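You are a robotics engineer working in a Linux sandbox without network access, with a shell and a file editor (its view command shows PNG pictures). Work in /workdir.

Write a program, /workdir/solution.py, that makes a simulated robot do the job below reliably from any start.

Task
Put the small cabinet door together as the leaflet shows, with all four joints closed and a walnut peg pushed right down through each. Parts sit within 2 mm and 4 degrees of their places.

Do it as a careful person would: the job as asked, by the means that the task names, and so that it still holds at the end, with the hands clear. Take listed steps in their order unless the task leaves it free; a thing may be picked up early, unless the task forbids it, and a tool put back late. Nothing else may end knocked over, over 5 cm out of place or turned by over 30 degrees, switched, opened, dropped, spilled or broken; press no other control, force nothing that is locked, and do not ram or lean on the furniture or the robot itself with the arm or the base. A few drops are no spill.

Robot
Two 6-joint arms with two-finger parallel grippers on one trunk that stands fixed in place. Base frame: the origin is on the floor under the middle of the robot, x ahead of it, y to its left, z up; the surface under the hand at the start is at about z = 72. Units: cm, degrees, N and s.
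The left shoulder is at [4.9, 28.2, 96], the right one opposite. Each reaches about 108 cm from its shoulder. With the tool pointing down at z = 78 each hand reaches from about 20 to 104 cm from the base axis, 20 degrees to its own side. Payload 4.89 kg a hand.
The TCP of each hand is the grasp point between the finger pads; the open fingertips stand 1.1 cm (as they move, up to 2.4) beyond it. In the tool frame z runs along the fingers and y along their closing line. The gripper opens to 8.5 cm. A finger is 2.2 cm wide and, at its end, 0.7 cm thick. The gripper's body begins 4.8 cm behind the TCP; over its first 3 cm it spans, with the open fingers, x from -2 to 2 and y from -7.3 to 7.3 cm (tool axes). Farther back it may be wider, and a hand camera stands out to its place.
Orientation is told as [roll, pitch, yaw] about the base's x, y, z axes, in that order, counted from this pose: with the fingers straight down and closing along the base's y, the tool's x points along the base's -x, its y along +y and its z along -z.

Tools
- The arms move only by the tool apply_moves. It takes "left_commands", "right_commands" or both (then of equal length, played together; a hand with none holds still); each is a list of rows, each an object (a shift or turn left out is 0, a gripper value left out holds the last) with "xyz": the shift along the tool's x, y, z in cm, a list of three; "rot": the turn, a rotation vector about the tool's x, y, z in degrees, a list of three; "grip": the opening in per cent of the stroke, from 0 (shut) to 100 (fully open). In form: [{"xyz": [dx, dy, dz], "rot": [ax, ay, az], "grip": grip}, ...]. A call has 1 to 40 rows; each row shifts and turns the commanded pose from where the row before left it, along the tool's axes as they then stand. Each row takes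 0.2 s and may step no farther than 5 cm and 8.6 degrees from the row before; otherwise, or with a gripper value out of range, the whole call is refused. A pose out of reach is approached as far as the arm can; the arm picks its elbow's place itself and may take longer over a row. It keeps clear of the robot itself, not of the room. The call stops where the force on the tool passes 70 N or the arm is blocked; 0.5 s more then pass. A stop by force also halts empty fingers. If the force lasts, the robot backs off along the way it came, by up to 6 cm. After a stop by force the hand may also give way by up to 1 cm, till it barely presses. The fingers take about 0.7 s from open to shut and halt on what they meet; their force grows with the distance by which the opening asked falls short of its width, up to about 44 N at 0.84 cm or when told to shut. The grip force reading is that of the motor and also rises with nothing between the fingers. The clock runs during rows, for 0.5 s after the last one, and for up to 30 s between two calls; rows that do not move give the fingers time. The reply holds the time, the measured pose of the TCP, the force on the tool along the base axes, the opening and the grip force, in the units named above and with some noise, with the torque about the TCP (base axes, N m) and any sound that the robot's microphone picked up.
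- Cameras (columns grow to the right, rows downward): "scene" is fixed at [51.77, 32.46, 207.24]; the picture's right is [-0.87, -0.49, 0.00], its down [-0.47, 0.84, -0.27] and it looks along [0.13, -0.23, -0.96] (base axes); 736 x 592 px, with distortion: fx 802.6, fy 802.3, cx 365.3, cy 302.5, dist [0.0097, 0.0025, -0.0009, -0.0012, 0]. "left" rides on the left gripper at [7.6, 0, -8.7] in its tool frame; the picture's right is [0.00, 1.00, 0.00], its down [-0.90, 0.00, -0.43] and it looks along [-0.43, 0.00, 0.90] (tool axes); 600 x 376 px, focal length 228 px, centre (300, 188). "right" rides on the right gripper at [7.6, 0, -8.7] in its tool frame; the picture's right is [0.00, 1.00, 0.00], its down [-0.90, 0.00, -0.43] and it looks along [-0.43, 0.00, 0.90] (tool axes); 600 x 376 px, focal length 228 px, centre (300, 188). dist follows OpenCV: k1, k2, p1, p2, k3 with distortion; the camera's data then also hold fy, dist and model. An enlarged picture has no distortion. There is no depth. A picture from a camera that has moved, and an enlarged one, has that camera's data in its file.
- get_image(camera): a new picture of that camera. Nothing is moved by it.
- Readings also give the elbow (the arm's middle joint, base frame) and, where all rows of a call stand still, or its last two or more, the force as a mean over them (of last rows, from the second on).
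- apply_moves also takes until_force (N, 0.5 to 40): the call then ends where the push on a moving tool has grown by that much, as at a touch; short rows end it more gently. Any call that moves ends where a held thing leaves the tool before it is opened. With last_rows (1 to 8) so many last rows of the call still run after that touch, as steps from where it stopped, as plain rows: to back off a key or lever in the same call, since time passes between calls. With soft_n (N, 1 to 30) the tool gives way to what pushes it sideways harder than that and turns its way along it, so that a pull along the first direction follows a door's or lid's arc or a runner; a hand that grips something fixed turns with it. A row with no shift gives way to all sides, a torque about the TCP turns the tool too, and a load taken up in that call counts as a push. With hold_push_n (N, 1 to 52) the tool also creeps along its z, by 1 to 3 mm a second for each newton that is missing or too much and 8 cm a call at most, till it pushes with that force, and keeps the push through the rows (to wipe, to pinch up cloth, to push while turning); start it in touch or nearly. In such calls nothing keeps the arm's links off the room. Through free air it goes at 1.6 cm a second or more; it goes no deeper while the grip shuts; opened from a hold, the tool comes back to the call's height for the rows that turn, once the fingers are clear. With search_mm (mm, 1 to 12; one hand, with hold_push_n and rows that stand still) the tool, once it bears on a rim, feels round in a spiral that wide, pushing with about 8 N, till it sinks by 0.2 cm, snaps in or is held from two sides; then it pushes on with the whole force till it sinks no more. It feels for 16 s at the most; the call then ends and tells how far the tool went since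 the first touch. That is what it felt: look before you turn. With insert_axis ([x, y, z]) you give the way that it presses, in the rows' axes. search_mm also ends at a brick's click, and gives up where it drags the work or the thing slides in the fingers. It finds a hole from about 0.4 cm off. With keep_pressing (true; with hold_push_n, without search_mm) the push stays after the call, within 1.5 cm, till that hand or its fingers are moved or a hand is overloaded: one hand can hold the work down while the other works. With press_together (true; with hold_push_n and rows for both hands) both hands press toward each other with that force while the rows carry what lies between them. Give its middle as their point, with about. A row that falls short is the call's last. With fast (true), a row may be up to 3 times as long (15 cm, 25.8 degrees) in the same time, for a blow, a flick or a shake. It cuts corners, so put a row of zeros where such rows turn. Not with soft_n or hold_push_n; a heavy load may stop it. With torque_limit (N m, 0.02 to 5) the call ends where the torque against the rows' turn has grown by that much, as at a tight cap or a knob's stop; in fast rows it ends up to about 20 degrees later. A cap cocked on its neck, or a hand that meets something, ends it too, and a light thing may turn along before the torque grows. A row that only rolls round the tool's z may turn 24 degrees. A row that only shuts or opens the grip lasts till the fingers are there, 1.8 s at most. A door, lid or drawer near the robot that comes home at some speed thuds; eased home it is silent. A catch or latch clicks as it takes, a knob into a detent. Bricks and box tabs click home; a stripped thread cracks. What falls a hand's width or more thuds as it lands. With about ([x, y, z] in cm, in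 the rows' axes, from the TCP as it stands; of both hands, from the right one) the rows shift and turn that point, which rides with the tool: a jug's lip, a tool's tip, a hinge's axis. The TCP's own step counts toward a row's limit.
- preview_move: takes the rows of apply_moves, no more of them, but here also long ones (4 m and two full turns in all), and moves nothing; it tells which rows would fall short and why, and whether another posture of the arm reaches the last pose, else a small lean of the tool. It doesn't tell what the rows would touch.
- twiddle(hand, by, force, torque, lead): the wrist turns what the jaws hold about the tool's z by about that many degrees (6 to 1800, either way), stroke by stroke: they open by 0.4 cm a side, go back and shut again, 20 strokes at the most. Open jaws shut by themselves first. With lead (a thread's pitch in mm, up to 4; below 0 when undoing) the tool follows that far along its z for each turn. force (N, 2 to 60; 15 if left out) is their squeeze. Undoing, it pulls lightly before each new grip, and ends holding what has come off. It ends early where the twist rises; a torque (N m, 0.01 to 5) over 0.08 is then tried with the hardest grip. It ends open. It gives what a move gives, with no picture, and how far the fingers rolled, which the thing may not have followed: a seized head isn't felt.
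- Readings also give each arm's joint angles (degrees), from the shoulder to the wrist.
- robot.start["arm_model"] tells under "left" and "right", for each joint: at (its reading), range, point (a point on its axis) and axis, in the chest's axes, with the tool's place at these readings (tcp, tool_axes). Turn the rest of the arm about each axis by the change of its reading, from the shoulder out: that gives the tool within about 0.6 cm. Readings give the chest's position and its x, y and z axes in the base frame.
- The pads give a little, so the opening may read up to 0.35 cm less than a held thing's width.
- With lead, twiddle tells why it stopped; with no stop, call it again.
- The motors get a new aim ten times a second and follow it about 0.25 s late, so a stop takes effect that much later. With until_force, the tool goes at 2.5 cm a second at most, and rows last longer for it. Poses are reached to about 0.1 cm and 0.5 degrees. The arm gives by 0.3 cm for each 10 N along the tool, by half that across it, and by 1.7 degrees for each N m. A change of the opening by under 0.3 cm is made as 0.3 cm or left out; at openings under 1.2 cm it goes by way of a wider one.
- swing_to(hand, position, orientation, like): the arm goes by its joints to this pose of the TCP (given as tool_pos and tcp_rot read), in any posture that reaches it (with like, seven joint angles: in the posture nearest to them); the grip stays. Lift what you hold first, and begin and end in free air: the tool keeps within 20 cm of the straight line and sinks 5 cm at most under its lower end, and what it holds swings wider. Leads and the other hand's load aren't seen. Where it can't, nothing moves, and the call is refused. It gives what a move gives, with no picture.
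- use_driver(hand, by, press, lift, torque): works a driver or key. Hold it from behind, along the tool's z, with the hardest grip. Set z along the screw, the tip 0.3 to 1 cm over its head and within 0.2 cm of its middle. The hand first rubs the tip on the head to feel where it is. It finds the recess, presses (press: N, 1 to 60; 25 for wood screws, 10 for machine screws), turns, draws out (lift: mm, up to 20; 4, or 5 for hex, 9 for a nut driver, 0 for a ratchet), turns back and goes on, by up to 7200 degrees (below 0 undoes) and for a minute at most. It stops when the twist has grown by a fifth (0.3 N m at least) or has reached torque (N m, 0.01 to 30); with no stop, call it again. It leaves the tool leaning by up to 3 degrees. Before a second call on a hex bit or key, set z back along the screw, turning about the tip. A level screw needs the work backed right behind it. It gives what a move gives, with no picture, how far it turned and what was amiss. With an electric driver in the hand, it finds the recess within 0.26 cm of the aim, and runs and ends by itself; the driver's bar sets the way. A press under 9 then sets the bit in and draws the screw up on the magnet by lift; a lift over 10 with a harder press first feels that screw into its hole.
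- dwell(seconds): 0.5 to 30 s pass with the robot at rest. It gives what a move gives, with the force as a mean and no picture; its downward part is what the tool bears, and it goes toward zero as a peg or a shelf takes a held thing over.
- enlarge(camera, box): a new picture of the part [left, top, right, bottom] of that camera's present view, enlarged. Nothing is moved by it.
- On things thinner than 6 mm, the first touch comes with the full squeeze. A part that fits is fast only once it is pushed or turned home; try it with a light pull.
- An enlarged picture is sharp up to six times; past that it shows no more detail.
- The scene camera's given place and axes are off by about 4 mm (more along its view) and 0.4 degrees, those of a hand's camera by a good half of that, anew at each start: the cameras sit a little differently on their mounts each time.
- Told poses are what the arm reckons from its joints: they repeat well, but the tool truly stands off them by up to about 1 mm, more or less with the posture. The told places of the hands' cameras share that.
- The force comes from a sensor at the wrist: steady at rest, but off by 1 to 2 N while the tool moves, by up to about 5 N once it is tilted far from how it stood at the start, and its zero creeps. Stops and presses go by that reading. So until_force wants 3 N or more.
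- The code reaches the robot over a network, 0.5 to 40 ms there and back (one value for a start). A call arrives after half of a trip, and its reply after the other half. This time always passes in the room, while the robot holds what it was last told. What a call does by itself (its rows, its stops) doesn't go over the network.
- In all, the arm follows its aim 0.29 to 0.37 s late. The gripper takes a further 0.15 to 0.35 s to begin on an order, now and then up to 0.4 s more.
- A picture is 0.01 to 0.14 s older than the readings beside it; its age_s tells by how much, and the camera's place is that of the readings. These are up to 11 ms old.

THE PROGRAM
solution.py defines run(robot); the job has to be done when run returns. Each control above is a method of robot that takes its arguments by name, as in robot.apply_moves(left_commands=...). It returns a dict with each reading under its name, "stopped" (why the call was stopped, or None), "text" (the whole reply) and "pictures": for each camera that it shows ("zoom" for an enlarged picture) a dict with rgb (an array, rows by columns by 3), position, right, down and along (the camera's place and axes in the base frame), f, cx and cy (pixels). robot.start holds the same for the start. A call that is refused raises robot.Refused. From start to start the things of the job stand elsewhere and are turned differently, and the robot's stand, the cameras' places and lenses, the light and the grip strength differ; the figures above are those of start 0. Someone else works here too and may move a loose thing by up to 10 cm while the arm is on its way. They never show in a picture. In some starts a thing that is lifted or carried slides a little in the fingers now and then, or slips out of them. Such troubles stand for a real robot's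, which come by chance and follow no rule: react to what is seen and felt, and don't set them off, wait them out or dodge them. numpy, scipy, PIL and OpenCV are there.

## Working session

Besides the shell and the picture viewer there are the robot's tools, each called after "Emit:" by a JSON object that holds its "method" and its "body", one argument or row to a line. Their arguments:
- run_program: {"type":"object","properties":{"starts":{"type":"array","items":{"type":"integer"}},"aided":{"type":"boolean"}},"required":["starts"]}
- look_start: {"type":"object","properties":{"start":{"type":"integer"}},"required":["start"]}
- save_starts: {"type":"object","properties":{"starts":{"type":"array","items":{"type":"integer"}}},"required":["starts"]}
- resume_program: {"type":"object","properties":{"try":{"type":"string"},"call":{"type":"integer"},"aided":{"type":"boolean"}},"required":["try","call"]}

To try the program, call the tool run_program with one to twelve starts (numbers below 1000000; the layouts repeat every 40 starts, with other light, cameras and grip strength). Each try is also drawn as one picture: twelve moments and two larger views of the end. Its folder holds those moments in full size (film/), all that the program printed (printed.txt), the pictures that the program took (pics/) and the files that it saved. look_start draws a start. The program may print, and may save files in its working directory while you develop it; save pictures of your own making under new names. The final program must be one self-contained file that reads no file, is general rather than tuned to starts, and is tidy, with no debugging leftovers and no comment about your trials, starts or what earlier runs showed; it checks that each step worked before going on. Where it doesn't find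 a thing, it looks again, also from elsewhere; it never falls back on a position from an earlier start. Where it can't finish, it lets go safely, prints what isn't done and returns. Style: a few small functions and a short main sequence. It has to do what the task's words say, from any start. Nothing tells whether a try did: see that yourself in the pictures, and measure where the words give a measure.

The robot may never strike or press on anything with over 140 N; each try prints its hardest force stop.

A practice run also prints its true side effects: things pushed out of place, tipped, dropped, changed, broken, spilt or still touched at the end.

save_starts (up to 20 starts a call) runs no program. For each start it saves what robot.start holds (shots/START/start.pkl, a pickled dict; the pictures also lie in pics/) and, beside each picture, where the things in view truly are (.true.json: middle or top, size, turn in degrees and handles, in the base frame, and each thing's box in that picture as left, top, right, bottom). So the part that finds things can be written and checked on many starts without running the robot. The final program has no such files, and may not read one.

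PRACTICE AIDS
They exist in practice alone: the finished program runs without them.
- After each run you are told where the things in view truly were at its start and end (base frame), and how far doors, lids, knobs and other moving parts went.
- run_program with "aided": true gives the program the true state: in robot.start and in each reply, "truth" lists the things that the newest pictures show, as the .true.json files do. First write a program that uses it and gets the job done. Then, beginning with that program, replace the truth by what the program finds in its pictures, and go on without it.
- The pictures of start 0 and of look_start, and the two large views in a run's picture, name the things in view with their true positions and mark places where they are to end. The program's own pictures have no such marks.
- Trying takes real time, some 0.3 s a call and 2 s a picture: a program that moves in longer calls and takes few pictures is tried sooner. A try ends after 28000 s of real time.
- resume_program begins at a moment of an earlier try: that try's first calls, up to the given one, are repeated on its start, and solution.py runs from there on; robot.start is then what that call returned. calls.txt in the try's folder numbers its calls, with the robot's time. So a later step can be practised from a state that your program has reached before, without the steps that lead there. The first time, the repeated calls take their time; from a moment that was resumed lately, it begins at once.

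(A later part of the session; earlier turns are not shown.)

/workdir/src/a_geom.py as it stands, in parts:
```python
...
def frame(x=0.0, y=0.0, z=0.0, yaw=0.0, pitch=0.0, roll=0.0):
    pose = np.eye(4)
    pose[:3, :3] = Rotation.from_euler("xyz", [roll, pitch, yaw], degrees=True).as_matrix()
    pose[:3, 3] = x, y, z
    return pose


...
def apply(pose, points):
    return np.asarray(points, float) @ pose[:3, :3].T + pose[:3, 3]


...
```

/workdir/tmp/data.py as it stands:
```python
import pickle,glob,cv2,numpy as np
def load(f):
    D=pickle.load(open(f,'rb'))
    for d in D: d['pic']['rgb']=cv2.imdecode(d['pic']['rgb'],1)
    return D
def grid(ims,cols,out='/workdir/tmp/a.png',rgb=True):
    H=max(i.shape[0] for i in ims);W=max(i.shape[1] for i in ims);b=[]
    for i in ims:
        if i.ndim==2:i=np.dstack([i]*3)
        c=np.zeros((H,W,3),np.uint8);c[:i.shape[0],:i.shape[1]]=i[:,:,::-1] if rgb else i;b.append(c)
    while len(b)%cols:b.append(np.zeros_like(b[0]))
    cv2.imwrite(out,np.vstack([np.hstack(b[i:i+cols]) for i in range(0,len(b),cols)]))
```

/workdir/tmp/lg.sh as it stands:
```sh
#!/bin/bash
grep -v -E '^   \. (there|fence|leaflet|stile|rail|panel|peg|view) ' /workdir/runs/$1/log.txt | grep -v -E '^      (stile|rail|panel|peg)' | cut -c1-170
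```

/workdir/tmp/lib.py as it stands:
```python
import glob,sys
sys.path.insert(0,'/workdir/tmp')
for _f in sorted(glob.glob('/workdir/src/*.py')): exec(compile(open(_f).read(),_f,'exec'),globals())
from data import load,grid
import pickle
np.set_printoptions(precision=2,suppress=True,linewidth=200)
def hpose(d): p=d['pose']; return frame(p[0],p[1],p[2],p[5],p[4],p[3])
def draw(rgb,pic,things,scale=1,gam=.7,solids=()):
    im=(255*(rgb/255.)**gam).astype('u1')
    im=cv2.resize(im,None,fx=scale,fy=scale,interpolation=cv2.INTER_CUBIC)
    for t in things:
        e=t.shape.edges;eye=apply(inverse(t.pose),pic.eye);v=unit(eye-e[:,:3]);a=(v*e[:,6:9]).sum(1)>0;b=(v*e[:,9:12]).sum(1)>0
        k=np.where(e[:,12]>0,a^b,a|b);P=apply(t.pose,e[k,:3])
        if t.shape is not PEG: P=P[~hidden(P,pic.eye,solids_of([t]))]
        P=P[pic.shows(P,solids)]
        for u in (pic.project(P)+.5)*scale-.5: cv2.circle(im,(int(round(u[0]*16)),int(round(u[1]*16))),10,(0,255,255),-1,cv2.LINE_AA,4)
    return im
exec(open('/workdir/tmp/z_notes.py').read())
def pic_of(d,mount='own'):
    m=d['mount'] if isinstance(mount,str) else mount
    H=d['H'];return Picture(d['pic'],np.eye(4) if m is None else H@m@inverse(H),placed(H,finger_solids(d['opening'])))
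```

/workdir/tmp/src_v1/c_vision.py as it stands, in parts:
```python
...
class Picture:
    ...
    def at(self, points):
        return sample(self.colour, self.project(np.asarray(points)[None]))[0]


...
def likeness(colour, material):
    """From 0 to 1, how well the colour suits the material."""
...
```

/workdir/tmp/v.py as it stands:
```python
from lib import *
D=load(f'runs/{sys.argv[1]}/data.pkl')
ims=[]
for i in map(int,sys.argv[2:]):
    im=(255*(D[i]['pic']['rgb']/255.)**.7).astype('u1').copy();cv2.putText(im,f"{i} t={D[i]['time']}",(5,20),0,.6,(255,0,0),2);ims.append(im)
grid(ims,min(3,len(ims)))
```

```bash
cd /workdir; tmp/lg.sh 019_start10 | sed -n 1,140p
```

```text
SURVEY fence [87.07 -4.98] -90.25 leaflet [-3.65 14.2   2.12]
   . mount stile [-0.2   0.03  0.17  0.08  0.18 -0.07  0.    0.32  0.07] 0.32
   . mount stile [ 0.11 -0.01  0.18  0.01 -0.16  0.04 -0.43  0.14 -0.07] 0.59
SURVEY fence [86.75 -4.94] -90.18 leaflet [-3.64 15.11  2.32]
   . SLOT first stile 107.3
   . FETCH rail left cost 0.0 [78.34  2.93] -> [77.62 16.09]
   . track rail 0.93 [-0.07 -0.01 -0.01]
   . settled [-0.02  0.    0.04] 0.14
   . took rail 3.78
   . held rail 0.75 [0.03 0.09 0.  ] [-0.06  0.01 -0.  ] 27
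   . held rail 0.79 [ 0.06  0.09 -0.02] [-1.31  0.02 -0.01] 27
   . FETCH stile right cost 0.0 [ 69.35 -15.38] -> [80.55 -4.92]
   . track stile 0.79 [ 0.03  0.07 -0.23]
      STOP right stopped in row 10 (right hand): the force on the tool changed by as mu [ 69.37 -15.47  75.81] [-0.1  0.1  1.7]
Setback: the fingers met something on the way to the stile
SURVEY fence [86.75 -4.93] -90.21 leaflet [-3.67 15.12  2.34]
   . SLOT first stile 202.3
   . FETCH stile right cost 0.0 [ 65.84 -20.5 ] -> [80.55 -4.91]
   . track stile 0.78 [ 0.02  0.03 -0.27]
   . settled [-0.01  0.04 -0.01] 0.14
   . took stile 3.39
   . held stile 0.76 [ 0.04  0.08 -0.  ] [ 0.02 -0.13 -0.05] 40
   . held stile 0.79 [0.05 0.09 0.03] [ 0.02 -0.49 -0.05] 40
   . track stile 0.86 [-0.12 -0.04 -0.17]
   DOOR [-0.  0.  0.] [-0.12  3.   -0.11]
      STOP right stopped in row 38 (right hand): the force on the tool changed by as mu [80.81 -4.81 73.54] [-1.7 -0.1  0.7]
   . pushed first stile right 0 [-0.56 -0.02  0.21] [-1.7 -0.1  0.7]
   . track stile 0.93 [-0.02 -0.06  0.31]
   DOOR [-0.14 -0.06  0.2 ]
   . SLOT left rail 261.5
   . track rail 0.86 [-0.04 -0.03  0.25]
   . track rail 0.94 [ 0.06  0.   -0.01]
   . groove {0: np.float32(0.73193514), 180: np.float32(-0.07587173)}
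   . FETCH rail left cost 0.0 [77.52 16.13] -> [75.69  4.81]
   . track rail 0.95 [ 0.01  0.01 -0.11]
   . settled [0.02 0.05 0.03] 0.03
   . took rail 3.78
   . held rail 0.67 [-0.02 -0.11 -0.  ] [-0.03 -0.02 -0.02] 46
   . held rail 0.79 [ 0.07 -0.11 -0.14] [-1.15 -0.   -0.01] 46
   . track stile 0.96 [-0.03  0.11 -0.02]
   . track rail 0.92 [ 0.01  0.   -0.07]
   DOOR [-0.17  0.05  0.18] [-0.    3.86 -0.35]
   . settled [ 0.03 -0.02 -0.01] 0.19
   . took rail 3.78
   . settled [ 0.05 -0.   -0.01] -0.27
   . slid left rail left 0.0 [-0.31 -0.03  0.01] [-8.9  0.9  1.3]
   . track stile 0.91 [-0.06  0.01 -0.  ]
   . track rail 0.91 [-0.14  0.02  0.1 ]
   DOOR [-0.23  0.06  0.18] [-0.05  0.01  0.04]
   . SLOT right rail 338.6
   . track rail 0.84 [-0.06 -0.05  0.08]
   . groove {0: np.float32(-0.16241796)}
   . FETCH rail right cost 5.3 [92.52  1.88] -> [ 75.81 -14.29]
   . track rail 0.79 [-0.13 -0.14  0.11]
   . settled [-0.    0.03 -0.01] 0.13
   . took rail 3.78
   . held rail 0.82 [-0.06  0.01 -0.02] [0.01 0.01 0.  ] 51
   . held rail 0.81 [-0.06  0.   -0.01] [0.39 0.01 0.01] 51
   . track stile 0.87 [-0.   -0.12  0.12]
   . track rail 0.84 [ 0.04 -0.08  0.23]
   . track rail 0.83 [0.05 0.06 0.24]
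   DOOR [-0.23 -0.06  0.3 ] [-0.02 -0.04  0.14] [-0.07  3.82  0.03]
   . settled [-0.04 -0.02  0.02] 0.28
   . took rail 3.78
   . settled [ 0.04  0.   -0.02] -0.19
   . slid right rail right 0.0 [-0.3   0.01  0.05] [-10.8  -2.8   2.2]
   . track stile 0.88 [-0.06 -0.01 -0.05]
   . track rail 0.76 [-0.03 -0.07  0.3 ]
   . track rail 0.83 [ 0.09 -0.01  0.15]
   DOOR [-0.29 -0.06  0.25] [0.02 0.03 0.49] [-0.03 -0.02  0.21]
   . SLOT panel 405.5
   . FETCH stile left cost 0.0 [62.87 15.6 ] -> [59.62 13.17]
   . track stile 0.88 [ 0.   -0.01  0.11]
   . settled [-0.01  0.01 -0.01] 0.16
   . took stile 3.39
   . held stile 0.76 [0.01 0.06 0.  ] [ 0.01  0.03 -0.05] 55
   . held stile 0.76 [-0.    0.06  0.01] [ 0.01  0.17 -0.04] 55
   . FETCH panel left cost 0.0 [80.94 29.47] -> [70.49 -4.64]
   . track panel 0.91 [0.04 0.   0.03]
   . settled [0.03 0.01 0.01] -0.2
   . took panel 5.81
   . held panel 0.81 [-0.13  0.03 -0.  ] [-0.    0.11 -0.02] 57
   . held panel 0.81 [-0.14  0.03 -0.  ] [ 0.    0.3  -0.03] 57
   . track stile 0.71 [ 0.02 -0.02 -0.02]
   . track rail 0.77 [ 0.05  0.05 -0.15]
   . track rail 0.82 [-0.02  0.   -0.01]
   . track panel 0.91 [-0.06  0.12  0.08]
   DOOR [-0.28 -0.08  0.23] [ 0.05 -0.04  0.36] [-0.03 -0.03  0.22] [ 0.02  9.1  -0.07]
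   . settled [-0.01  0.07 -0.06] 0.04
   . took panel 5.81
   . settled [-0.04 -0.01 -0.01] -0.02
   . slid panel right 0.0 [-0.1  -0.02 -0.  ] [-0.6 -0.8  0.4]
   . pushed panel right 0 [ 0.04  0.05 -0.42] [-0.3 -1.1  0.8]
   . track stile 0.76 [ 0.01  0.01 -0.03]
   . track rail 0.84 [-0.03 -0.04  0.15]
   . track rail 0.84 [-0.01  0.01  0.2 ]
   . track panel 0.9 [-0.    0.17 -0.31]
   DOOR [-0.27 -0.08  0.21] [0.01 0.01 0.54] [-0.03 -0.02  0.44] [ 0.1   0.21 -0.31]
   . pushed panel right 0 [-0.03 -0.04  0.1 ] [-0.7  0.   0.4]
   . track stile 0.71 [-0.01  0.   -0.04]
   . track rail 0.82 [-0.   -0.01  0.  ]
   . track rail 0.88 [ 0.01 -0.01 -0.05]
   . track panel 0.93 [ 0.01  0.1  -0.01]
   DOOR [-0.28 -0.07  0.17] [0.02 0.03 0.58] [-0.02 -0.03  0.44] [ 0.1   0.21 -0.28]
   . pushed panel right 0 [-0.02 -0.02  0.24] [-0.2 -0.3  0.4]
   . track stile 0.75 [0.01 0.   0.07]
   . track rail 0.82 [ 0.02 -0.01 -0.  ]
   . track rail 0.86 [-0.02  0.    0.02]
   . track panel 0.92 [-0.02  0.09 -0.01]
   DOOR [-0.27 -0.07  0.24] [0.03 0.03 0.51] [-0.02 -0.02  0.39] [ 0.1   0.19 -0.36]
   . pushed panel right 0 [-0.03 -0.05 -0.33] [-0.7 -0.9  0.4]
   . track stile 0.75 [ 0.    0.02 -0.1 ]
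   . track rail 0.87 [-0.02  0.05 -0.01]
   . track rail 0.86 [ 0.02 -0.01  0.06]
   . track panel 0.92 [0.02 0.08 0.03]
   DOOR [-0.27 -0.05  0.14] [0.01 0.02 0.6 ] [-0.03 -0.02  0.55] [ 0.09  0.21 -0.23]
   . pushed panel right 0 [-0.06  0.01 -0.22] [-1.2 -0.3  0.4]
Setback: the panel does not go home
   . track stile 0.75 [ 0.02 -0.   -0.  ]
   . track rail 0.75 [ 0.02  0.02 -0.02]
   . track rail 0.71 [-0.03 -0.   -0.05]
   DOOR [-0.25 -0.06  0.13] [ 0.01 -0.01  0.58] [-0.03 -0.03  0.51]
SURVEY fence [86.83 -4.96] -90.08 leaflet [-3.64 15.06  2.25]
   . SLOT panel 611.1
Setback: the fingers cannot get at the panel
   . track stile 0.89 [-0.02  0.01  0.06]
   . track rail 0.79 [-0.02 -0.05  0.03]
   . track rail 0.87 [ 0.01 -0.   -0.12]
   DOOR [-0.3  -0.13  0.06] [0.   0.03 0.55] [-0.02 -0.01  0.32]
SURVEY fence [86.76 -4.95] -90.25 leaflet [-3.67 15.09  2.38]
   . SLOT panel 661.6
Setback: the fingers cannot get at the panel
   . track stile 0.73 [ 0.02 -0.02 -0.03]
   . track rail 0.85 [ 0.01  0.   -0.03]
   . track rail 0.83 [-0.01  0.05 -0.  ]
   DOOR [-0.26 -0.09  0.21] [-0.01  0.01  0.55] [-0.03  0.    0.35]
SURVEY fence [86.77 -4.95] -90.16 leaflet [-3.66 15.09  2.27]
   . SLOT panel 712.2
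Setback: the fingers cannot get at the panel
   . track stile 0.76 [0.01 0.03 0.03]
```

```bash
cd /workdir; for s in 3 4 14; do echo == $s; tmp/lg.sh 019_start$s | grep -n -B4 -A7 'left the' | head -90; done
```

```text
== 3
48-   . FETCH rail left cost 0.0 [59.66  0.1 ] -> [ 75.89 -10.  ]
49-   . track rail 0.83 [-0.02  0.01  0.14]
50-   . settled [ 0.03  0.01 -0.01] 0.14
51-   . took rail 3.81
52:      STOP left stopped in row 13 (left hand): the held thing left the tool; the comma [72.52 -7.93 76.14] [-0.5  0.8  1.8]
53:      TEXT ['stopped in row 13 (left hand): the held thing left the tool; the commanded pose is now the measured one']
54-Setback: the hand was stopped on its way
55-   . track stile 0.98 [-0.17 -0.06 -0.02]
56-   . track rail 0.94 [-0.21 -0.09 -0.02]
57-   DOOR [ 0.23 -0.01  0.06] [-0.03 -0.   -0.04]
58-SURVEY fence [86.88  0.03] -90.08 leaflet [11.9  10.23 12.69]
59-   . SLOT right rail 356.1
60-   . track rail 0.91 [-0.03 -0.04  0.12]
--
82-   . FETCH panel left cost 1.5 [99.31 28.71] -> [70.63 -0.16]
83-   . track panel 0.88 [-0.06 -0.03  0.07]
84-   . settled [-0.   -0.08 -0.01] 0.33
85-   . took panel 5.8
86:      STOP left stopped in row 4 (left hand): the held thing left the tool; the comman [98.91 28.71 84.99] [-0.7  0.2  0.3]
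87:      TEXT ['stopped in row 4 (left hand): the held thing left the tool; the commanded pose is now the measured one']
88-Setback: the hand was stopped on its way
89-   . track stile 0.98 [-0.    0.02  0.04]
90-   . track rail 0.92 [0.01 0.02 0.08]
91-   . track rail 0.94 [ 0.01 -0.02  0.02]
92-   DOOR [ 0.2  -0.04  0.08] [0.03 0.01 0.41] [0.01 0.01 0.22]
93-SURVEY fence [86.87  0.06] -90.1 leaflet [11.95 10.23 12.71]
94-   . SLOT panel 504.4
95-   . FETCH panel left cost 1.5 [99.39 28.61] -> [70.64 -0.17]
96-   . track panel 0.87 [ 0.06 -0.   -0.08]
97-   . settled [0.02 0.03 0.04] 0.05
98-   . took panel 5.8
99:      STOP left stopped in row 11 (left hand): the held thing left the tool; the comma [85.83 15.5  84.91] [-0.5  0.2  0.2]
100:      TEXT ['heard: thud', 'stopped in row 11 (left hand): the held thing left the tool; the commanded pose is now the measured one']
101-Setback: the hand was stopped on its way
102-   . track stile 0.99 [-0.02 -0.   -0.01]
103-   . track rail 0.92 [-0.03 -0.01 -0.  ]
104-   . track rail 0.92 [ 0.02  0.01 -0.03]
105-   DOOR [ 0.21 -0.03  0.08] [0.02 0.02 0.42] [0.01 0.01 0.2 ]
106-SURVEY fence [86.9   0.07] -90.11 leaflet [11.89 10.24 12.77]
107-   . SLOT panel 582.8
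== 4
134-   . FETCH peg right cost 0.0 [ 68.69 -31.43] -> [70.93 -9.58]
135-   . track peg 0.88 [0.03 0.03 0.  ]
136-   . settled [-0.03 -0.01  0.02] 0.2
137-   . took peg 0.92
138:      STOP right stopped in row 8 (right hand): the held thing left the tool; the comma [ 71.23 -14.39  79.96] [-0.7 -0.5  1.4]
139:      TEXT ['stopped in row 8 (right hand): the held thing left the tool; the commanded pose is now the measured one']
140-Setback: the hand was stopped on its way
141-   . track stile 0.98 [ 0.06  0.2  -0.13]
142-   . track rail 0.87 [ 0.06  0.22 -0.08]
143-   . track rail 0.89 [-0.06 -0.16 -0.12]
144-   . track panel 0.87 [0.04 0.15 0.1 ]
145-   . track stile 0.75 [-0.04 -0.22 -0.22]
146-   . track panel 0.91 [ 0.09  0.18 -0.03]
--
168-   . FETCH peg right cost 0.0 [ 66.54 -23.84] -> [71.14  9.58]
169-   . track peg 0.88 [ 0.04  0.01 -0.  ]
170-   . settled [ 0.05 -0.05  0.  ] -0.26
171-   . took peg 0.92
172:      STOP right stopped in row 9 (right hand): the held thing left the tool; the comma [69.27 -7.51 81.9 ] [-1.2 -0.5 -0.4]
173:      TEXT ['stopped in row 9 (right hand): the held thing left the tool; the commanded pose is now the measured one']
174-Setback: the hand was stopped on its way
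175-   . track stile 1.0 [ 0.   -0.01  0.02]
176-   . track rail 0.96 [ 0.08 -0.07  0.61]
177-   . track rail 0.94 [-0.05  0.05  0.61]
178-   . track panel 0.88 [-0.05 -0.03  0.21]
179-   . track stile 0.81 [-0.12  0.11  0.08]
180-   DOOR [0.03 0.03 0.3 ] [0.08 0.08 0.56] [0.06 0.01 0.41] [ 0.07 -0.09  0.31] [ 0.14  0.05 -0.04]
== 14
252-   . FETCH peg right cost 0.0 [ 85.64 -28.83] -> [75.98 -4.51]
253-   . track peg 0.81 [-0.11 -0.03  0.  ]
254-   . settled [-0.02 -0.03 -0.01] 0.1
255-   . took peg 0.96
256:      STOP right stopped in row 12 (right hand): the held thing left the tool; the comm [77.14 -3.87 80.  ] [-0.1  0.1  0.6]
257:      TEXT ['stopped in row 12 (right hand): the held thing left the tool; the commanded pose is now the measured one']
258-Setback: the hand was stopped on its way
259-   . track stile 0.87 [ 0.08 -0.03  0.08]
260-   . track rail 1.0 [ 0.03 -0.08  0.05]
261-   . track rail 0.83 [-0.04  0.15 -0.  ]
262-   . track panel 0.81 [ 0.02  0.04 -0.04]
263-   . track stile 0.69 [-0.02  0.09  0.04]
264-   DOOR [ 0.04 -0.09  0.29] [-0.1   0.1  -0.09] [-0.03  0.1  -0.28] [-0.06  0.09  0.1 ] [-0.03  0.05  0.06]
```

```bash
cd /workdir; for d in runs/016_* runs/019_*; do echo "$d: $(grep -A8 'pushed panel' $d/log.txt | grep DOOR | head -1 | awk -F'[' '{print $5}')  last: $(grep DOOR $d/log.txt | tail -1)"; done; ls runs/019_start3; cat runs/019_start3/printed.txt | tail -40
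```

```text
runs/016_start0:   last:    DOOR [-0.59 -0.04 -0.14] [0.   0.05 0.1 ] [-0.01 -0.04 -0.25] [-0.03  0.04 -0.16] [ 0.01 -0.02 -0.13]
runs/016_start22:   last:    DOOR [ 0.21 -0.06 -0.04] [ 0.03 -0.03 -0.04] [-0.01 -0.06 -0.02] [ 0.07 -0.09  0.57] [0.02 0.   0.08]
runs/016_start26:   last:    DOOR [-0.2  -0.03  0.03] [ 0.02  0.04 -0.1 ] [ 0.    0.06 -0.39] [-0.05  0.06 -0.25] [ 0.01  0.   -0.13]
runs/016_start9:   last:    DOOR [-0.07 -0.09  0.16] [-0.03 -0.06 -0.08] [-0.04 -0.   -0.48] [ 0.03  0.03 -0.12] [-0.04 -0.01 -0.23]
runs/019_start10:   last:    DOOR [-0.27 -0.12  0.12] [0.03 0.   0.6 ] [-0.02 -0.03  0.4 ]
runs/019_start11:   last:    DOOR [ 0.08 -0.01 -0.25] [-0.05  0.06  0.02] [-0.04  0.07 -0.4 ] [ 0.08 -0.06  0.2 ] [-0.07 -0.03 -0.11]
runs/019_start12:   last:    DOOR [ 0.37 -0.05  0.1 ] [-0.02  0.04 -0.2 ] [-0.02 -0.04 -0.52] [-0.08  0.05  0.02] [-0.02  0.01 -0.  ]
runs/019_start14:   last:    DOOR [-0.04 -0.04  0.46] [ 0.    0.1  -0.07] [ 0.06  0.13 -0.4 ] [-0.57  0.05 -0.09] [0.   0.05 0.04]
runs/019_start15:   last:    DOOR [0.   0.08 0.44] [ 0.02 -0.01  0.42] [ 0.01  0.09 -0.15] [ 0.03 -0.06 -0.16] [ 0.03  0.01 -0.18]
runs/019_start16:   last:    DOOR [-0.11 -0.04 -0.1 ] [-0.01  0.05 -0.1 ] [ 0.   -0.06  0.06] [ 0.05 -0.07 -0.11] [ 0.01 -0.04  0.05]
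runs/019_start2:   last:    DOOR [-0.05 -0.07 -0.32] [0.01 0.05 0.06] [-0.01 -0.01  0.04] [-0.08 -0.11 -0.2 ] [-0.01 -0.03  0.16]
runs/019_start3:   last:    DOOR [ 0.23 -0.07  0.08] [-0.03 -0.04  0.02] [-0.   -0.06  0.03] [ 0.02 -0.06  0.03] [-0.04 -0.01  0.22]
runs/019_start4:   last:    DOOR [ 0.03 -0.11  0.42] [0.02 0.03 0.09] [ 0.01  0.01 -0.21] [ 0.04 -0.11  0.33] [ 0.05 -0.02 -0.05]
runs/019_start6:   last:    DOOR [-0.    0.02  0.15] [0.05 0.07 0.28] [ 0.03 -0.05  0.13] [ 0.02 -0.1   0.39] [ 0.07 -0.01  0.17]
runs/019_start7:   last:    DOOR [-0.09  0.05  0.31] [ 0.01  0.04 -0.03] [ 0.   -0.05  0.03] [-0.06 -0.11  0.07] [ 0.03 -0.04  0.  ]
runs/019_start8:   last:    DOOR [1.16 0.04 0.28] [-0.03 -0.09  0.03] [-0.02  0.   -0.38] [ 0.    0.01 -0.14] [-0.06 -0.03 -0.02]
calls.txt
data.pkl
film
film.png
log.txt
pics
printed.txt
solution.py
Setback: the hand was stopped on its way
Setback: the hand was stopped on its way
Setback: the hand was stopped on its way
The door is together and pegged.
cpu 60.762593773 pictures 99 time 946.1
```

```bash
cd /workdir; tmp/lg.sh 019_start14 | sed -n 254,300p; python3 - <<'E'
import sys;sys.path.insert(0,'tmp')
from lib import *
D=load('runs/019_start14/data.pkl')
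print([(i,d['time']) for i,d in enumerate(D)][60:120])
E
```

```text
   . settled [-0.02 -0.03 -0.01] 0.1
   . took peg 0.96
      STOP right stopped in row 12 (right hand): the held thing left the tool; the comm [77.14 -3.87 80.  ] [-0.1  0.1  0.6]
      TEXT ['stopped in row 12 (right hand): the held thing left the tool; the commanded pose is now the measured one']
Setback: the hand was stopped on its way
   . track stile 0.87 [ 0.08 -0.03  0.08]
   . track rail 1.0 [ 0.03 -0.08  0.05]
   . track rail 0.83 [-0.04  0.15 -0.  ]
   . track panel 0.81 [ 0.02  0.04 -0.04]
   . track stile 0.69 [-0.02  0.09  0.04]
   DOOR [ 0.04 -0.09  0.29] [-0.1   0.1  -0.09] [-0.03  0.1  -0.28] [-0.06  0.09  0.1 ] [-0.03  0.05  0.06]
SURVEY fence [86.77  5.11] -90.29 leaflet [-5.69 12.2   2.9 ]
   . PEG 2 1076.4
   . FETCH peg right cost 0.0 [ 64.9  -32.18] -> [75.89 -4.54]
   . track peg 0.83 [ 0.02 -0.01  0.  ]
   . settled [-0.07  0.    0.02] 0.1
   . took peg 0.96
   . held peg 0.52 [ 0.04 -0.01  0.  ] [-0.02  0.01 -0.  ] 127
   . held peg 0.52 [ 0.11 -0.   -0.1 ] [-0.    0.76 -0.  ] 127
   . hole 0.93 [-0.07  0.06  0.02]
   . settled [ 0.   -0.08 -0.02] 0.0
   . sunk [ 0.01 -0.02 -0.02] [-0.9  0.   4.3]
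   . pressed 0 -0.12 [-1.4 -0.6 16.4]
   . PEG 3 1122.6
Setback: the peg cannot be moved
   . track stile 0.9 [-0.11  0.02 -0.02]
   . track rail 0.96 [-0.01  0.02 -0.06]
   . track rail 0.85 [ 0.   -0.03 -0.01]
   . track panel 0.88 [ 0.01 -0.02 -0.18]
   . track stile 0.65 [ 0.11 -0.02 -0.09]
   DOOR [-0.04 -0.04  0.46] [-0.01  0.11 -0.13] [ 0.08  0.09 -0.28] [ 0.05  0.09 -0.06] [-0.03  0.06 -0.01]
SURVEY fence [86.77  5.11] -90.18 leaflet [-5.65 12.17  2.81]
   . PEG 3 1167.4
Setback: the peg cannot be moved
   . track stile 0.89 [ 0.   -0.01 -0.01]
   . track rail 0.96 [ 0.03 -0.   -0.01]
   . track rail 0.75 [-0.01 -0.01 -0.05]
   . track panel 0.83 [ 0.14 -0.01  0.08]
   . track stile 0.66 [-0.03  0.01 -0.  ]
   DOOR [-0.04 -0.05  0.34] [ 0.02  0.11 -0.13] [ 0.09  0.06 -0.32] [-0.09  0.07  0.03] [ 0.    0.06 -0.  ]
SURVEY fence [86.8  5.1] -90.14 leaflet [-5.62 12.15  2.81]
   . PEG 3 1213.9
Setback: the peg cannot be moved
   . track stile 0.9 [ 0.   -0.02 -0.01]
   . track rail 0.95 [ 0.   -0.01  0.02]
   . track rail 0.84 [ 0.02  0.07 -0.05]
   . track panel 0.85 [ 0.16  0.01 -0.06]
[(60, 466.6), (61, 477.0), (62, 493.5), (63, 503.0), (64, 548.8), (65, 552.0), (66, 566.4), (67, 576.5), (68, 618.8), (69, 636.1), (70, 654.1), (71, 671.6), (72, 692.6), (73, 695.8), (74, 699.3), (75, 701.8), (76, 704.5), (77, 707.4), (78, 710.3), (79, 717.0), (80, 719.5), (81, 722.0), (82, 724.9), (83, 727.8), (84, 744.0), (85, 760.9), (86, 764.4), (87, 766.9), (88, 769.6), (89, 772.5), (90, 775.4), (91, 782.1), (92, 784.6), (93, 787.0), (94, 789.9), (95, 792.8), (96, 809.1), (97, 831.8), (98, 835.4), (99, 837.8), (100, 840.5), (101, 843.4), (102, 846.3), (103, 853.0), (104, 855.5), (105, 858.0), (106, 860.9), (107, 863.8), (108, 880.0), (109, 926.7), (110, 929.9), (111, 945.9), (112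, 977.1), (113, 990.6), (114, 1018.0), (115, 1042.6), (116, 1046.2), (117, 1048.7), (118, 1051.3), (119, 1054.2)]
```

```bash
cd /workdir; tmp/lg.sh 019_start4 | sed -n 140,200p; grep -A9 SURVEY runs/019_start4/log.txt | tail -24
```

```text
Setback: the hand was stopped on its way
   . track stile 0.98 [ 0.06  0.2  -0.13]
   . track rail 0.87 [ 0.06  0.22 -0.08]
   . track rail 0.89 [-0.06 -0.16 -0.12]
   . track panel 0.87 [0.04 0.15 0.1 ]
   . track stile 0.75 [-0.04 -0.22 -0.22]
   . track panel 0.91 [ 0.09  0.18 -0.03]
   DOOR [0.04 0.09 0.38] [ 0.01  0.02 -0.02] [ 0.02 -0.04 -0.18] [ 0.12 -0.12  0.12] [ 0.03 -0.04 -0.1 ]
SURVEY fence [81.84  0.02] -90.25 leaflet [-3.54 11.4  -9.44]
   . PEG 2 642.9
   . FETCH peg right cost 0.0 [ 93.77 -29.35] -> [71.12 -9.62]
   . track peg 0.84 [ 0.02 -0.02  0.  ]
   . settled [-0.04 -0.01 -0.02] 0.3
   . took peg 0.95
   . held peg 0.56 [0.08 0.09 0.  ] [-0.04  0.03  0.  ] 68
   . held peg 0.64 [0.07 0.1  0.  ] [-0.    0.67 -0.  ] 68
   . hole 0.83 [0.04 0.16 0.02]
   . settled [-0.03 -0.01 -0.01] -0.0
   . sunk [-0.   -0.1  -0.05] [-2.9 -1.4  5.3]
      STOP right stopped in row 26 (right hand): the force on the tool changed by as mu [71.15 -9.52 77.88] [-1.6 -0.7  3.6]
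   . pressed 0 -0.01 [-1.6 -0.7  3.6]
   . PEG 3 690.4
   . FETCH peg right cost 0.0 [ 70.28 -21.21] -> [ 66.54 -23.91]
   . track peg 0.91 [ 0.   -0.04  0.  ]
   . settled [-0.02 -0.02 -0.05] 0.3
   . took peg 0.92
   . held peg 0.46 [0.15 0.01 0.  ] [0.04 0.02 0.  ] 70
   . held peg 0.57 [ 0.39 -0.02 -0.63] [0.01 4.66 0.  ] 70
   . FETCH peg right cost 0.0 [ 66.54 -23.84] -> [71.14  9.58]
   . track peg 0.88 [ 0.04  0.01 -0.  ]
   . settled [ 0.05 -0.05  0.  ] -0.26
   . took peg 0.92
      STOP right stopped in row 9 (right hand): the held thing left the tool; the comma [69.27 -7.51 81.9 ] [-1.2 -0.5 -0.4]
      TEXT ['stopped in row 9 (right hand): the held thing left the tool; the commanded pose is now the measured one']
Setback: the hand was stopped on its way
   . track stile 1.0 [ 0.   -0.01  0.02]
   . track rail 0.96 [ 0.08 -0.07  0.61]
   . track rail 0.94 [-0.05  0.05  0.61]
   . track panel 0.88 [-0.05 -0.03  0.21]
   . track stile 0.81 [-0.12  0.11  0.08]
   DOOR [0.03 0.03 0.3 ] [0.08 0.08 0.56] [0.06 0.01 0.41] [ 0.07 -0.09  0.31] [ 0.14  0.05 -0.04]
SURVEY fence [81.85  0.03] -90.29 leaflet [-3.54 11.42 -9.52]
   . PEG 3 782.8
   . FETCH peg right cost 0.0 [ 62.77 -10.86] -> [ 54.59 -11.84]
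   . track peg 0.92 [ 0.   -0.04  0.  ]
   . settled [-0.03  0.01  0.01] 0.11
   . took peg 0.92
   . held peg 0.67 [ 0.07 -0.    0.03] [-0.03  0.02 -0.  ] 84
   . held peg 0.67 [ 0.   -0.    0.13] [-0.05 -0.4  -0.  ] 84
   . FETCH peg right cost 0.0 [ 54.57 -11.82] -> [71.02  9.45]
   . track peg 0.92 [-0.1   0.01 -0.  ]
   . settled [-0.01 -0.    0.08] -0.43
   . took peg 0.92
   . held peg 0.57 [0.06 0.09 0.  ] [-0.04  0.02 -0.  ] 86
   . held peg 0.59 [0.04 0.09 0.02] [-0.03  0.53 -0.  ] 86
   . hole 0.99 [0.04 0.15 0.  ]
   . settled [-0.06  0.05 -0.06] 0.0
   . sunk [-0.02  0.05 -0.02] [-0.9 -0.4  4.8]
      STOP right stopped in row 27 (right hand): the force on the tool changed by as mu [71.12  9.53 77.88] [-0.9 -0.3  3.7]
   . pressed 0 -0.01 [-0.9 -0.3  3.7]
   . track stile 0.97 [-0.    0.02 -0.04]
      peg [ 82.96 -22.01  73.6 ] 0 [-0.14  0.09  0.   -0.  ]
      peg [ 93.91 -29.43  73.6 ] 0 [ 0.11  0.07  0.   -0.  ]
--
SURVEY fence [81.84  0.02] -90.25 leaflet [-3.54 11.4  -9.44]
      peg block [ 75.9  -27.91  72.9 ] 90 [-0.1   0.09  0.   -0.02]
      peg [ 93.77 -29.35  73.6 ] 0 [-0.03  0.15  0.   -0.  ]
      peg [ 70.28 -21.21  72.47] 135 [-0.12  0.09 -0.03 -0.  ]
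   . PEG 2 642.9
   . FETCH peg right cost 0.0 [ 93.77 -29.35] -> [71.12 -9.62]
   . track peg 0.84 [ 0.02 -0.02  0.  ]
   . there peg [1. 1. 1.]
   . settled [-0.04 -0.01 -0.02] 0.3
   . took peg 0.95
--
SURVEY fence [81.85  0.03] -90.29 leaflet [-3.54 11.42 -9.52]
      peg block [ 75.9  -27.91  72.9 ] 90 [-0.1   0.09  0.    0.01]
      peg [ 62.77 -10.86  72.47] 162 [-0.13  0.04 -0.03 -0.  ]
   . PEG 3 782.8
   . FETCH peg right cost 0.0 [ 62.77 -10.86] -> [ 54.59 -11.84]
   . track peg 0.92 [ 0.   -0.04  0.  ]
   . there peg [0.85 1.   1.  ]
   . settled [-0.03  0.01  0.01] 0.11
   . took peg 0.92
   . held peg 0.67 [ 0.07 -0.    0.03] [-0.03  0.02 -0.  ] 84
```

```bash
cd /workdir; python3 tmp/v.py 019_start14 115 116 117 118 122 125
```

```text
(no output)
```

View /workdir/tmp/a.png

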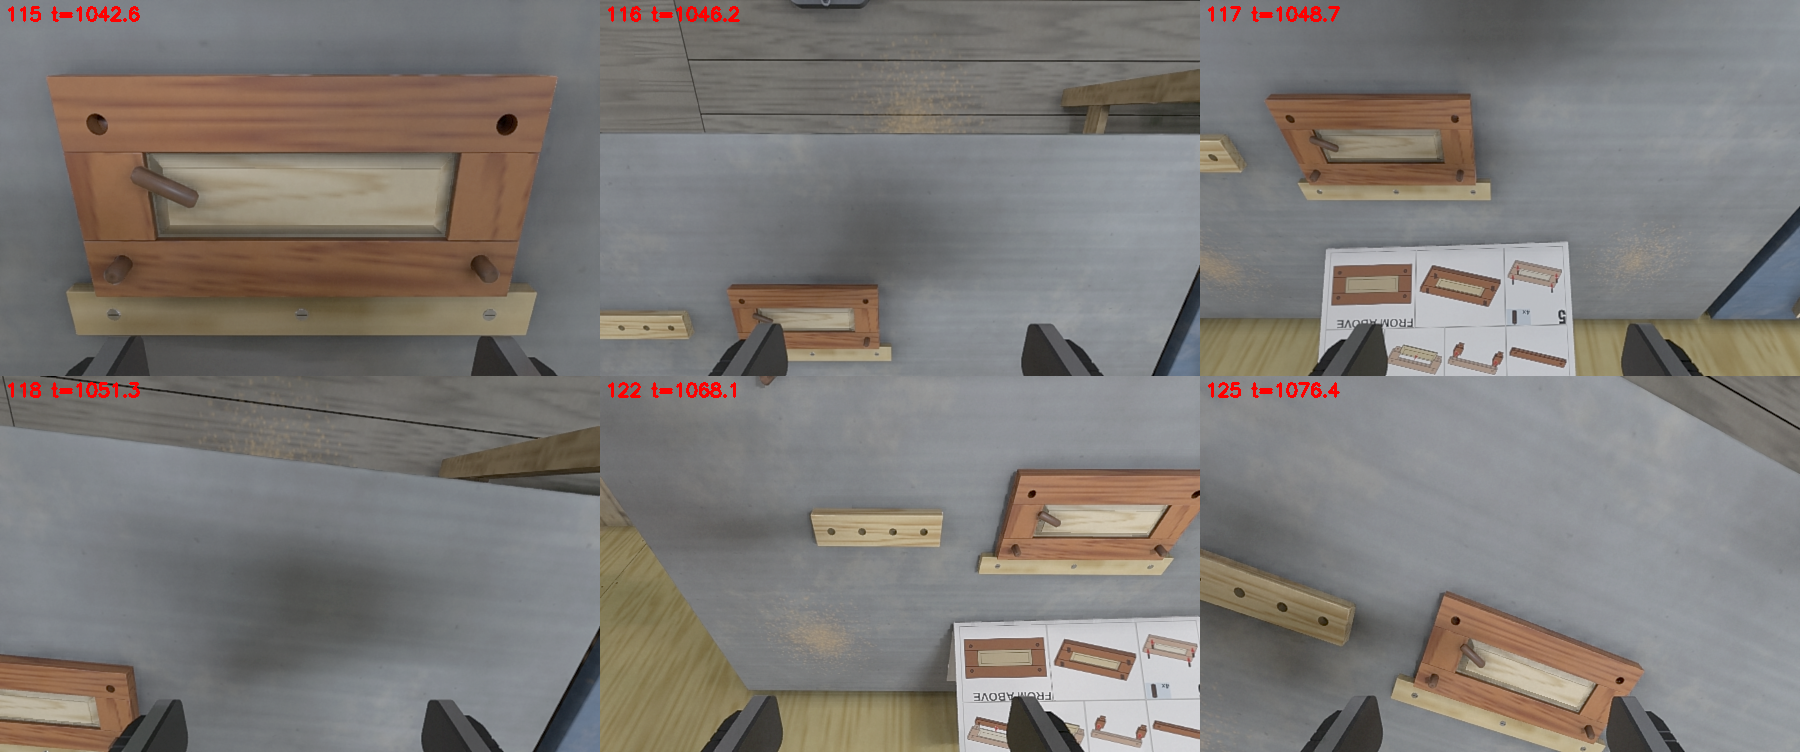

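```bash
cd /workdir; cat > tmp/t20.py <<'E'
from lib import *
import glob
ims=[]
for r in sorted(glob.glob('runs/016_*')+glob.glob('runs/019_*')):
    if '10' in r[-2:] or '14' in r[-2:]: continue
    D=load(r+'/data.pkl');d=D[-1];p=pic_of(d)
    T=d['truth']
    st=[o for o in T if 'stile' in o['name']];pg=[o for o in T if 'walnut' in o['name']];rl=[o for o in T if 'rail' in o['name']]
    P=np.array([o['centre']+np.array([0,0,h]) for o in pg for h in (0.7,1.0,1.3)])
    C=np.vstack([apply(frame(*o['centre'],o['yaw']),[(x,y,.9) for x in range(-7,8) for y in(-1,0,1)]) for o in st]+[apply(frame(*o['centre'],o['yaw']),[(x,y,.9) for x in(-1,0,1) for y in(-1,0,1)]) for o in rl])
    a,b=p.at(P),p.at(C)
    print(r[5:],'peg',np.percentile(a,10,0),np.percentile(a,90,0),'cherry',np.percentile(b,3,0),np.median(b,0),np.percentile(b,97,0))
    c=p.colour
    ims.append(np.uint8(255*np.dstack([likeness(c,'walnut')]*3)))
    ims.append((255*(d['pic']['rgb']/255.)**.7).astype('u1'))
grid([cv2.resize(i,None,fx=.6,fy=.6) for i in ims[:20]],4)
E
python3 tmp/t20.py
```

```text
016_start0 peg [-0.93  0.26  0.19] [-0.44  0.38  0.34] cherry [-0.82  0.39  0.25] [-0.36  0.45  0.41] [0.01 0.52 0.51]
016_start22 peg [-1.11  0.03  0.03] [-0.43  0.34  0.23] cherry [-0.68  0.41  0.29] [-0.32  0.45  0.41] [0.07 0.5  0.51]
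016_start26 peg [-0.58  0.27  0.17] [-0.34  0.33  0.22] cherry [-0.45  0.42  0.29] [-0.23  0.46  0.41] [-0.09  0.53  0.5 ]
016_start9 peg [-0.59  0.27  0.12] [-0.35  0.32  0.23] cherry [-0.38  0.4   0.3 ] [-0.19  0.46  0.39] [-0.03  0.51  0.45]
019_start11 peg [-0.79  0.3   0.2 ] [-0.49  0.38  0.3 ] cherry [-0.36  0.38  0.21] [-0.17  0.45  0.38] [-0.01  0.52  0.45]
019_start12 peg [-0.87  0.25  0.14] [-0.22  0.34  0.3 ] cherry [-0.7   0.38  0.24] [-0.22  0.45  0.38] [0.08 0.51 0.51]
019_start15 peg [-0.61  0.3   0.2 ] [-0.35  0.36  0.27] cherry [-0.39  0.41  0.27] [-0.19  0.46  0.41] [-0.02  0.51  0.51]
019_start16 peg [-0.91  0.24  0.14] [-0.39  0.33  0.24] cherry [-0.68  0.4   0.24] [-0.24  0.45  0.37] [-0.08  0.5   0.47]
019_start2 peg [-0.64  0.23  0.13] [-0.34  0.34  0.26] cherry [-0.38  0.4   0.27] [-0.17  0.45  0.41] [0.01 0.5  0.49]
019_start3 peg [-0.93  0.31  0.19] [-0.37  0.37  0.26] cherry [-0.36  0.38  0.22] [-0.17  0.44  0.37] [-0.02  0.5   0.44]
019_start4 peg [-0.69  0.28  0.16] [-0.44  0.31  0.23] cherry [-0.38  0.4   0.23] [-0.16  0.46  0.39] [-0.03  0.53  0.45]
019_start6 peg [-0.77  0.26  0.18] [-0.4   0.35  0.25] cherry [-0.42  0.39  0.22] [-0.19  0.45  0.37] [0.02 0.5  0.44]
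019_start7 peg [-0.89  0.26  0.17] [-0.37  0.36  0.27] cherry [-0.56  0.39  0.23] [-0.23  0.44  0.37] [-0.04  0.51  0.46]
019_start8 peg [-0.73  0.28  0.17] [-0.45  0.37  0.27] cherry [-0.55  0.4   0.25] [-0.24  0.46  0.41] [-0.06  0.51  0.54]
```

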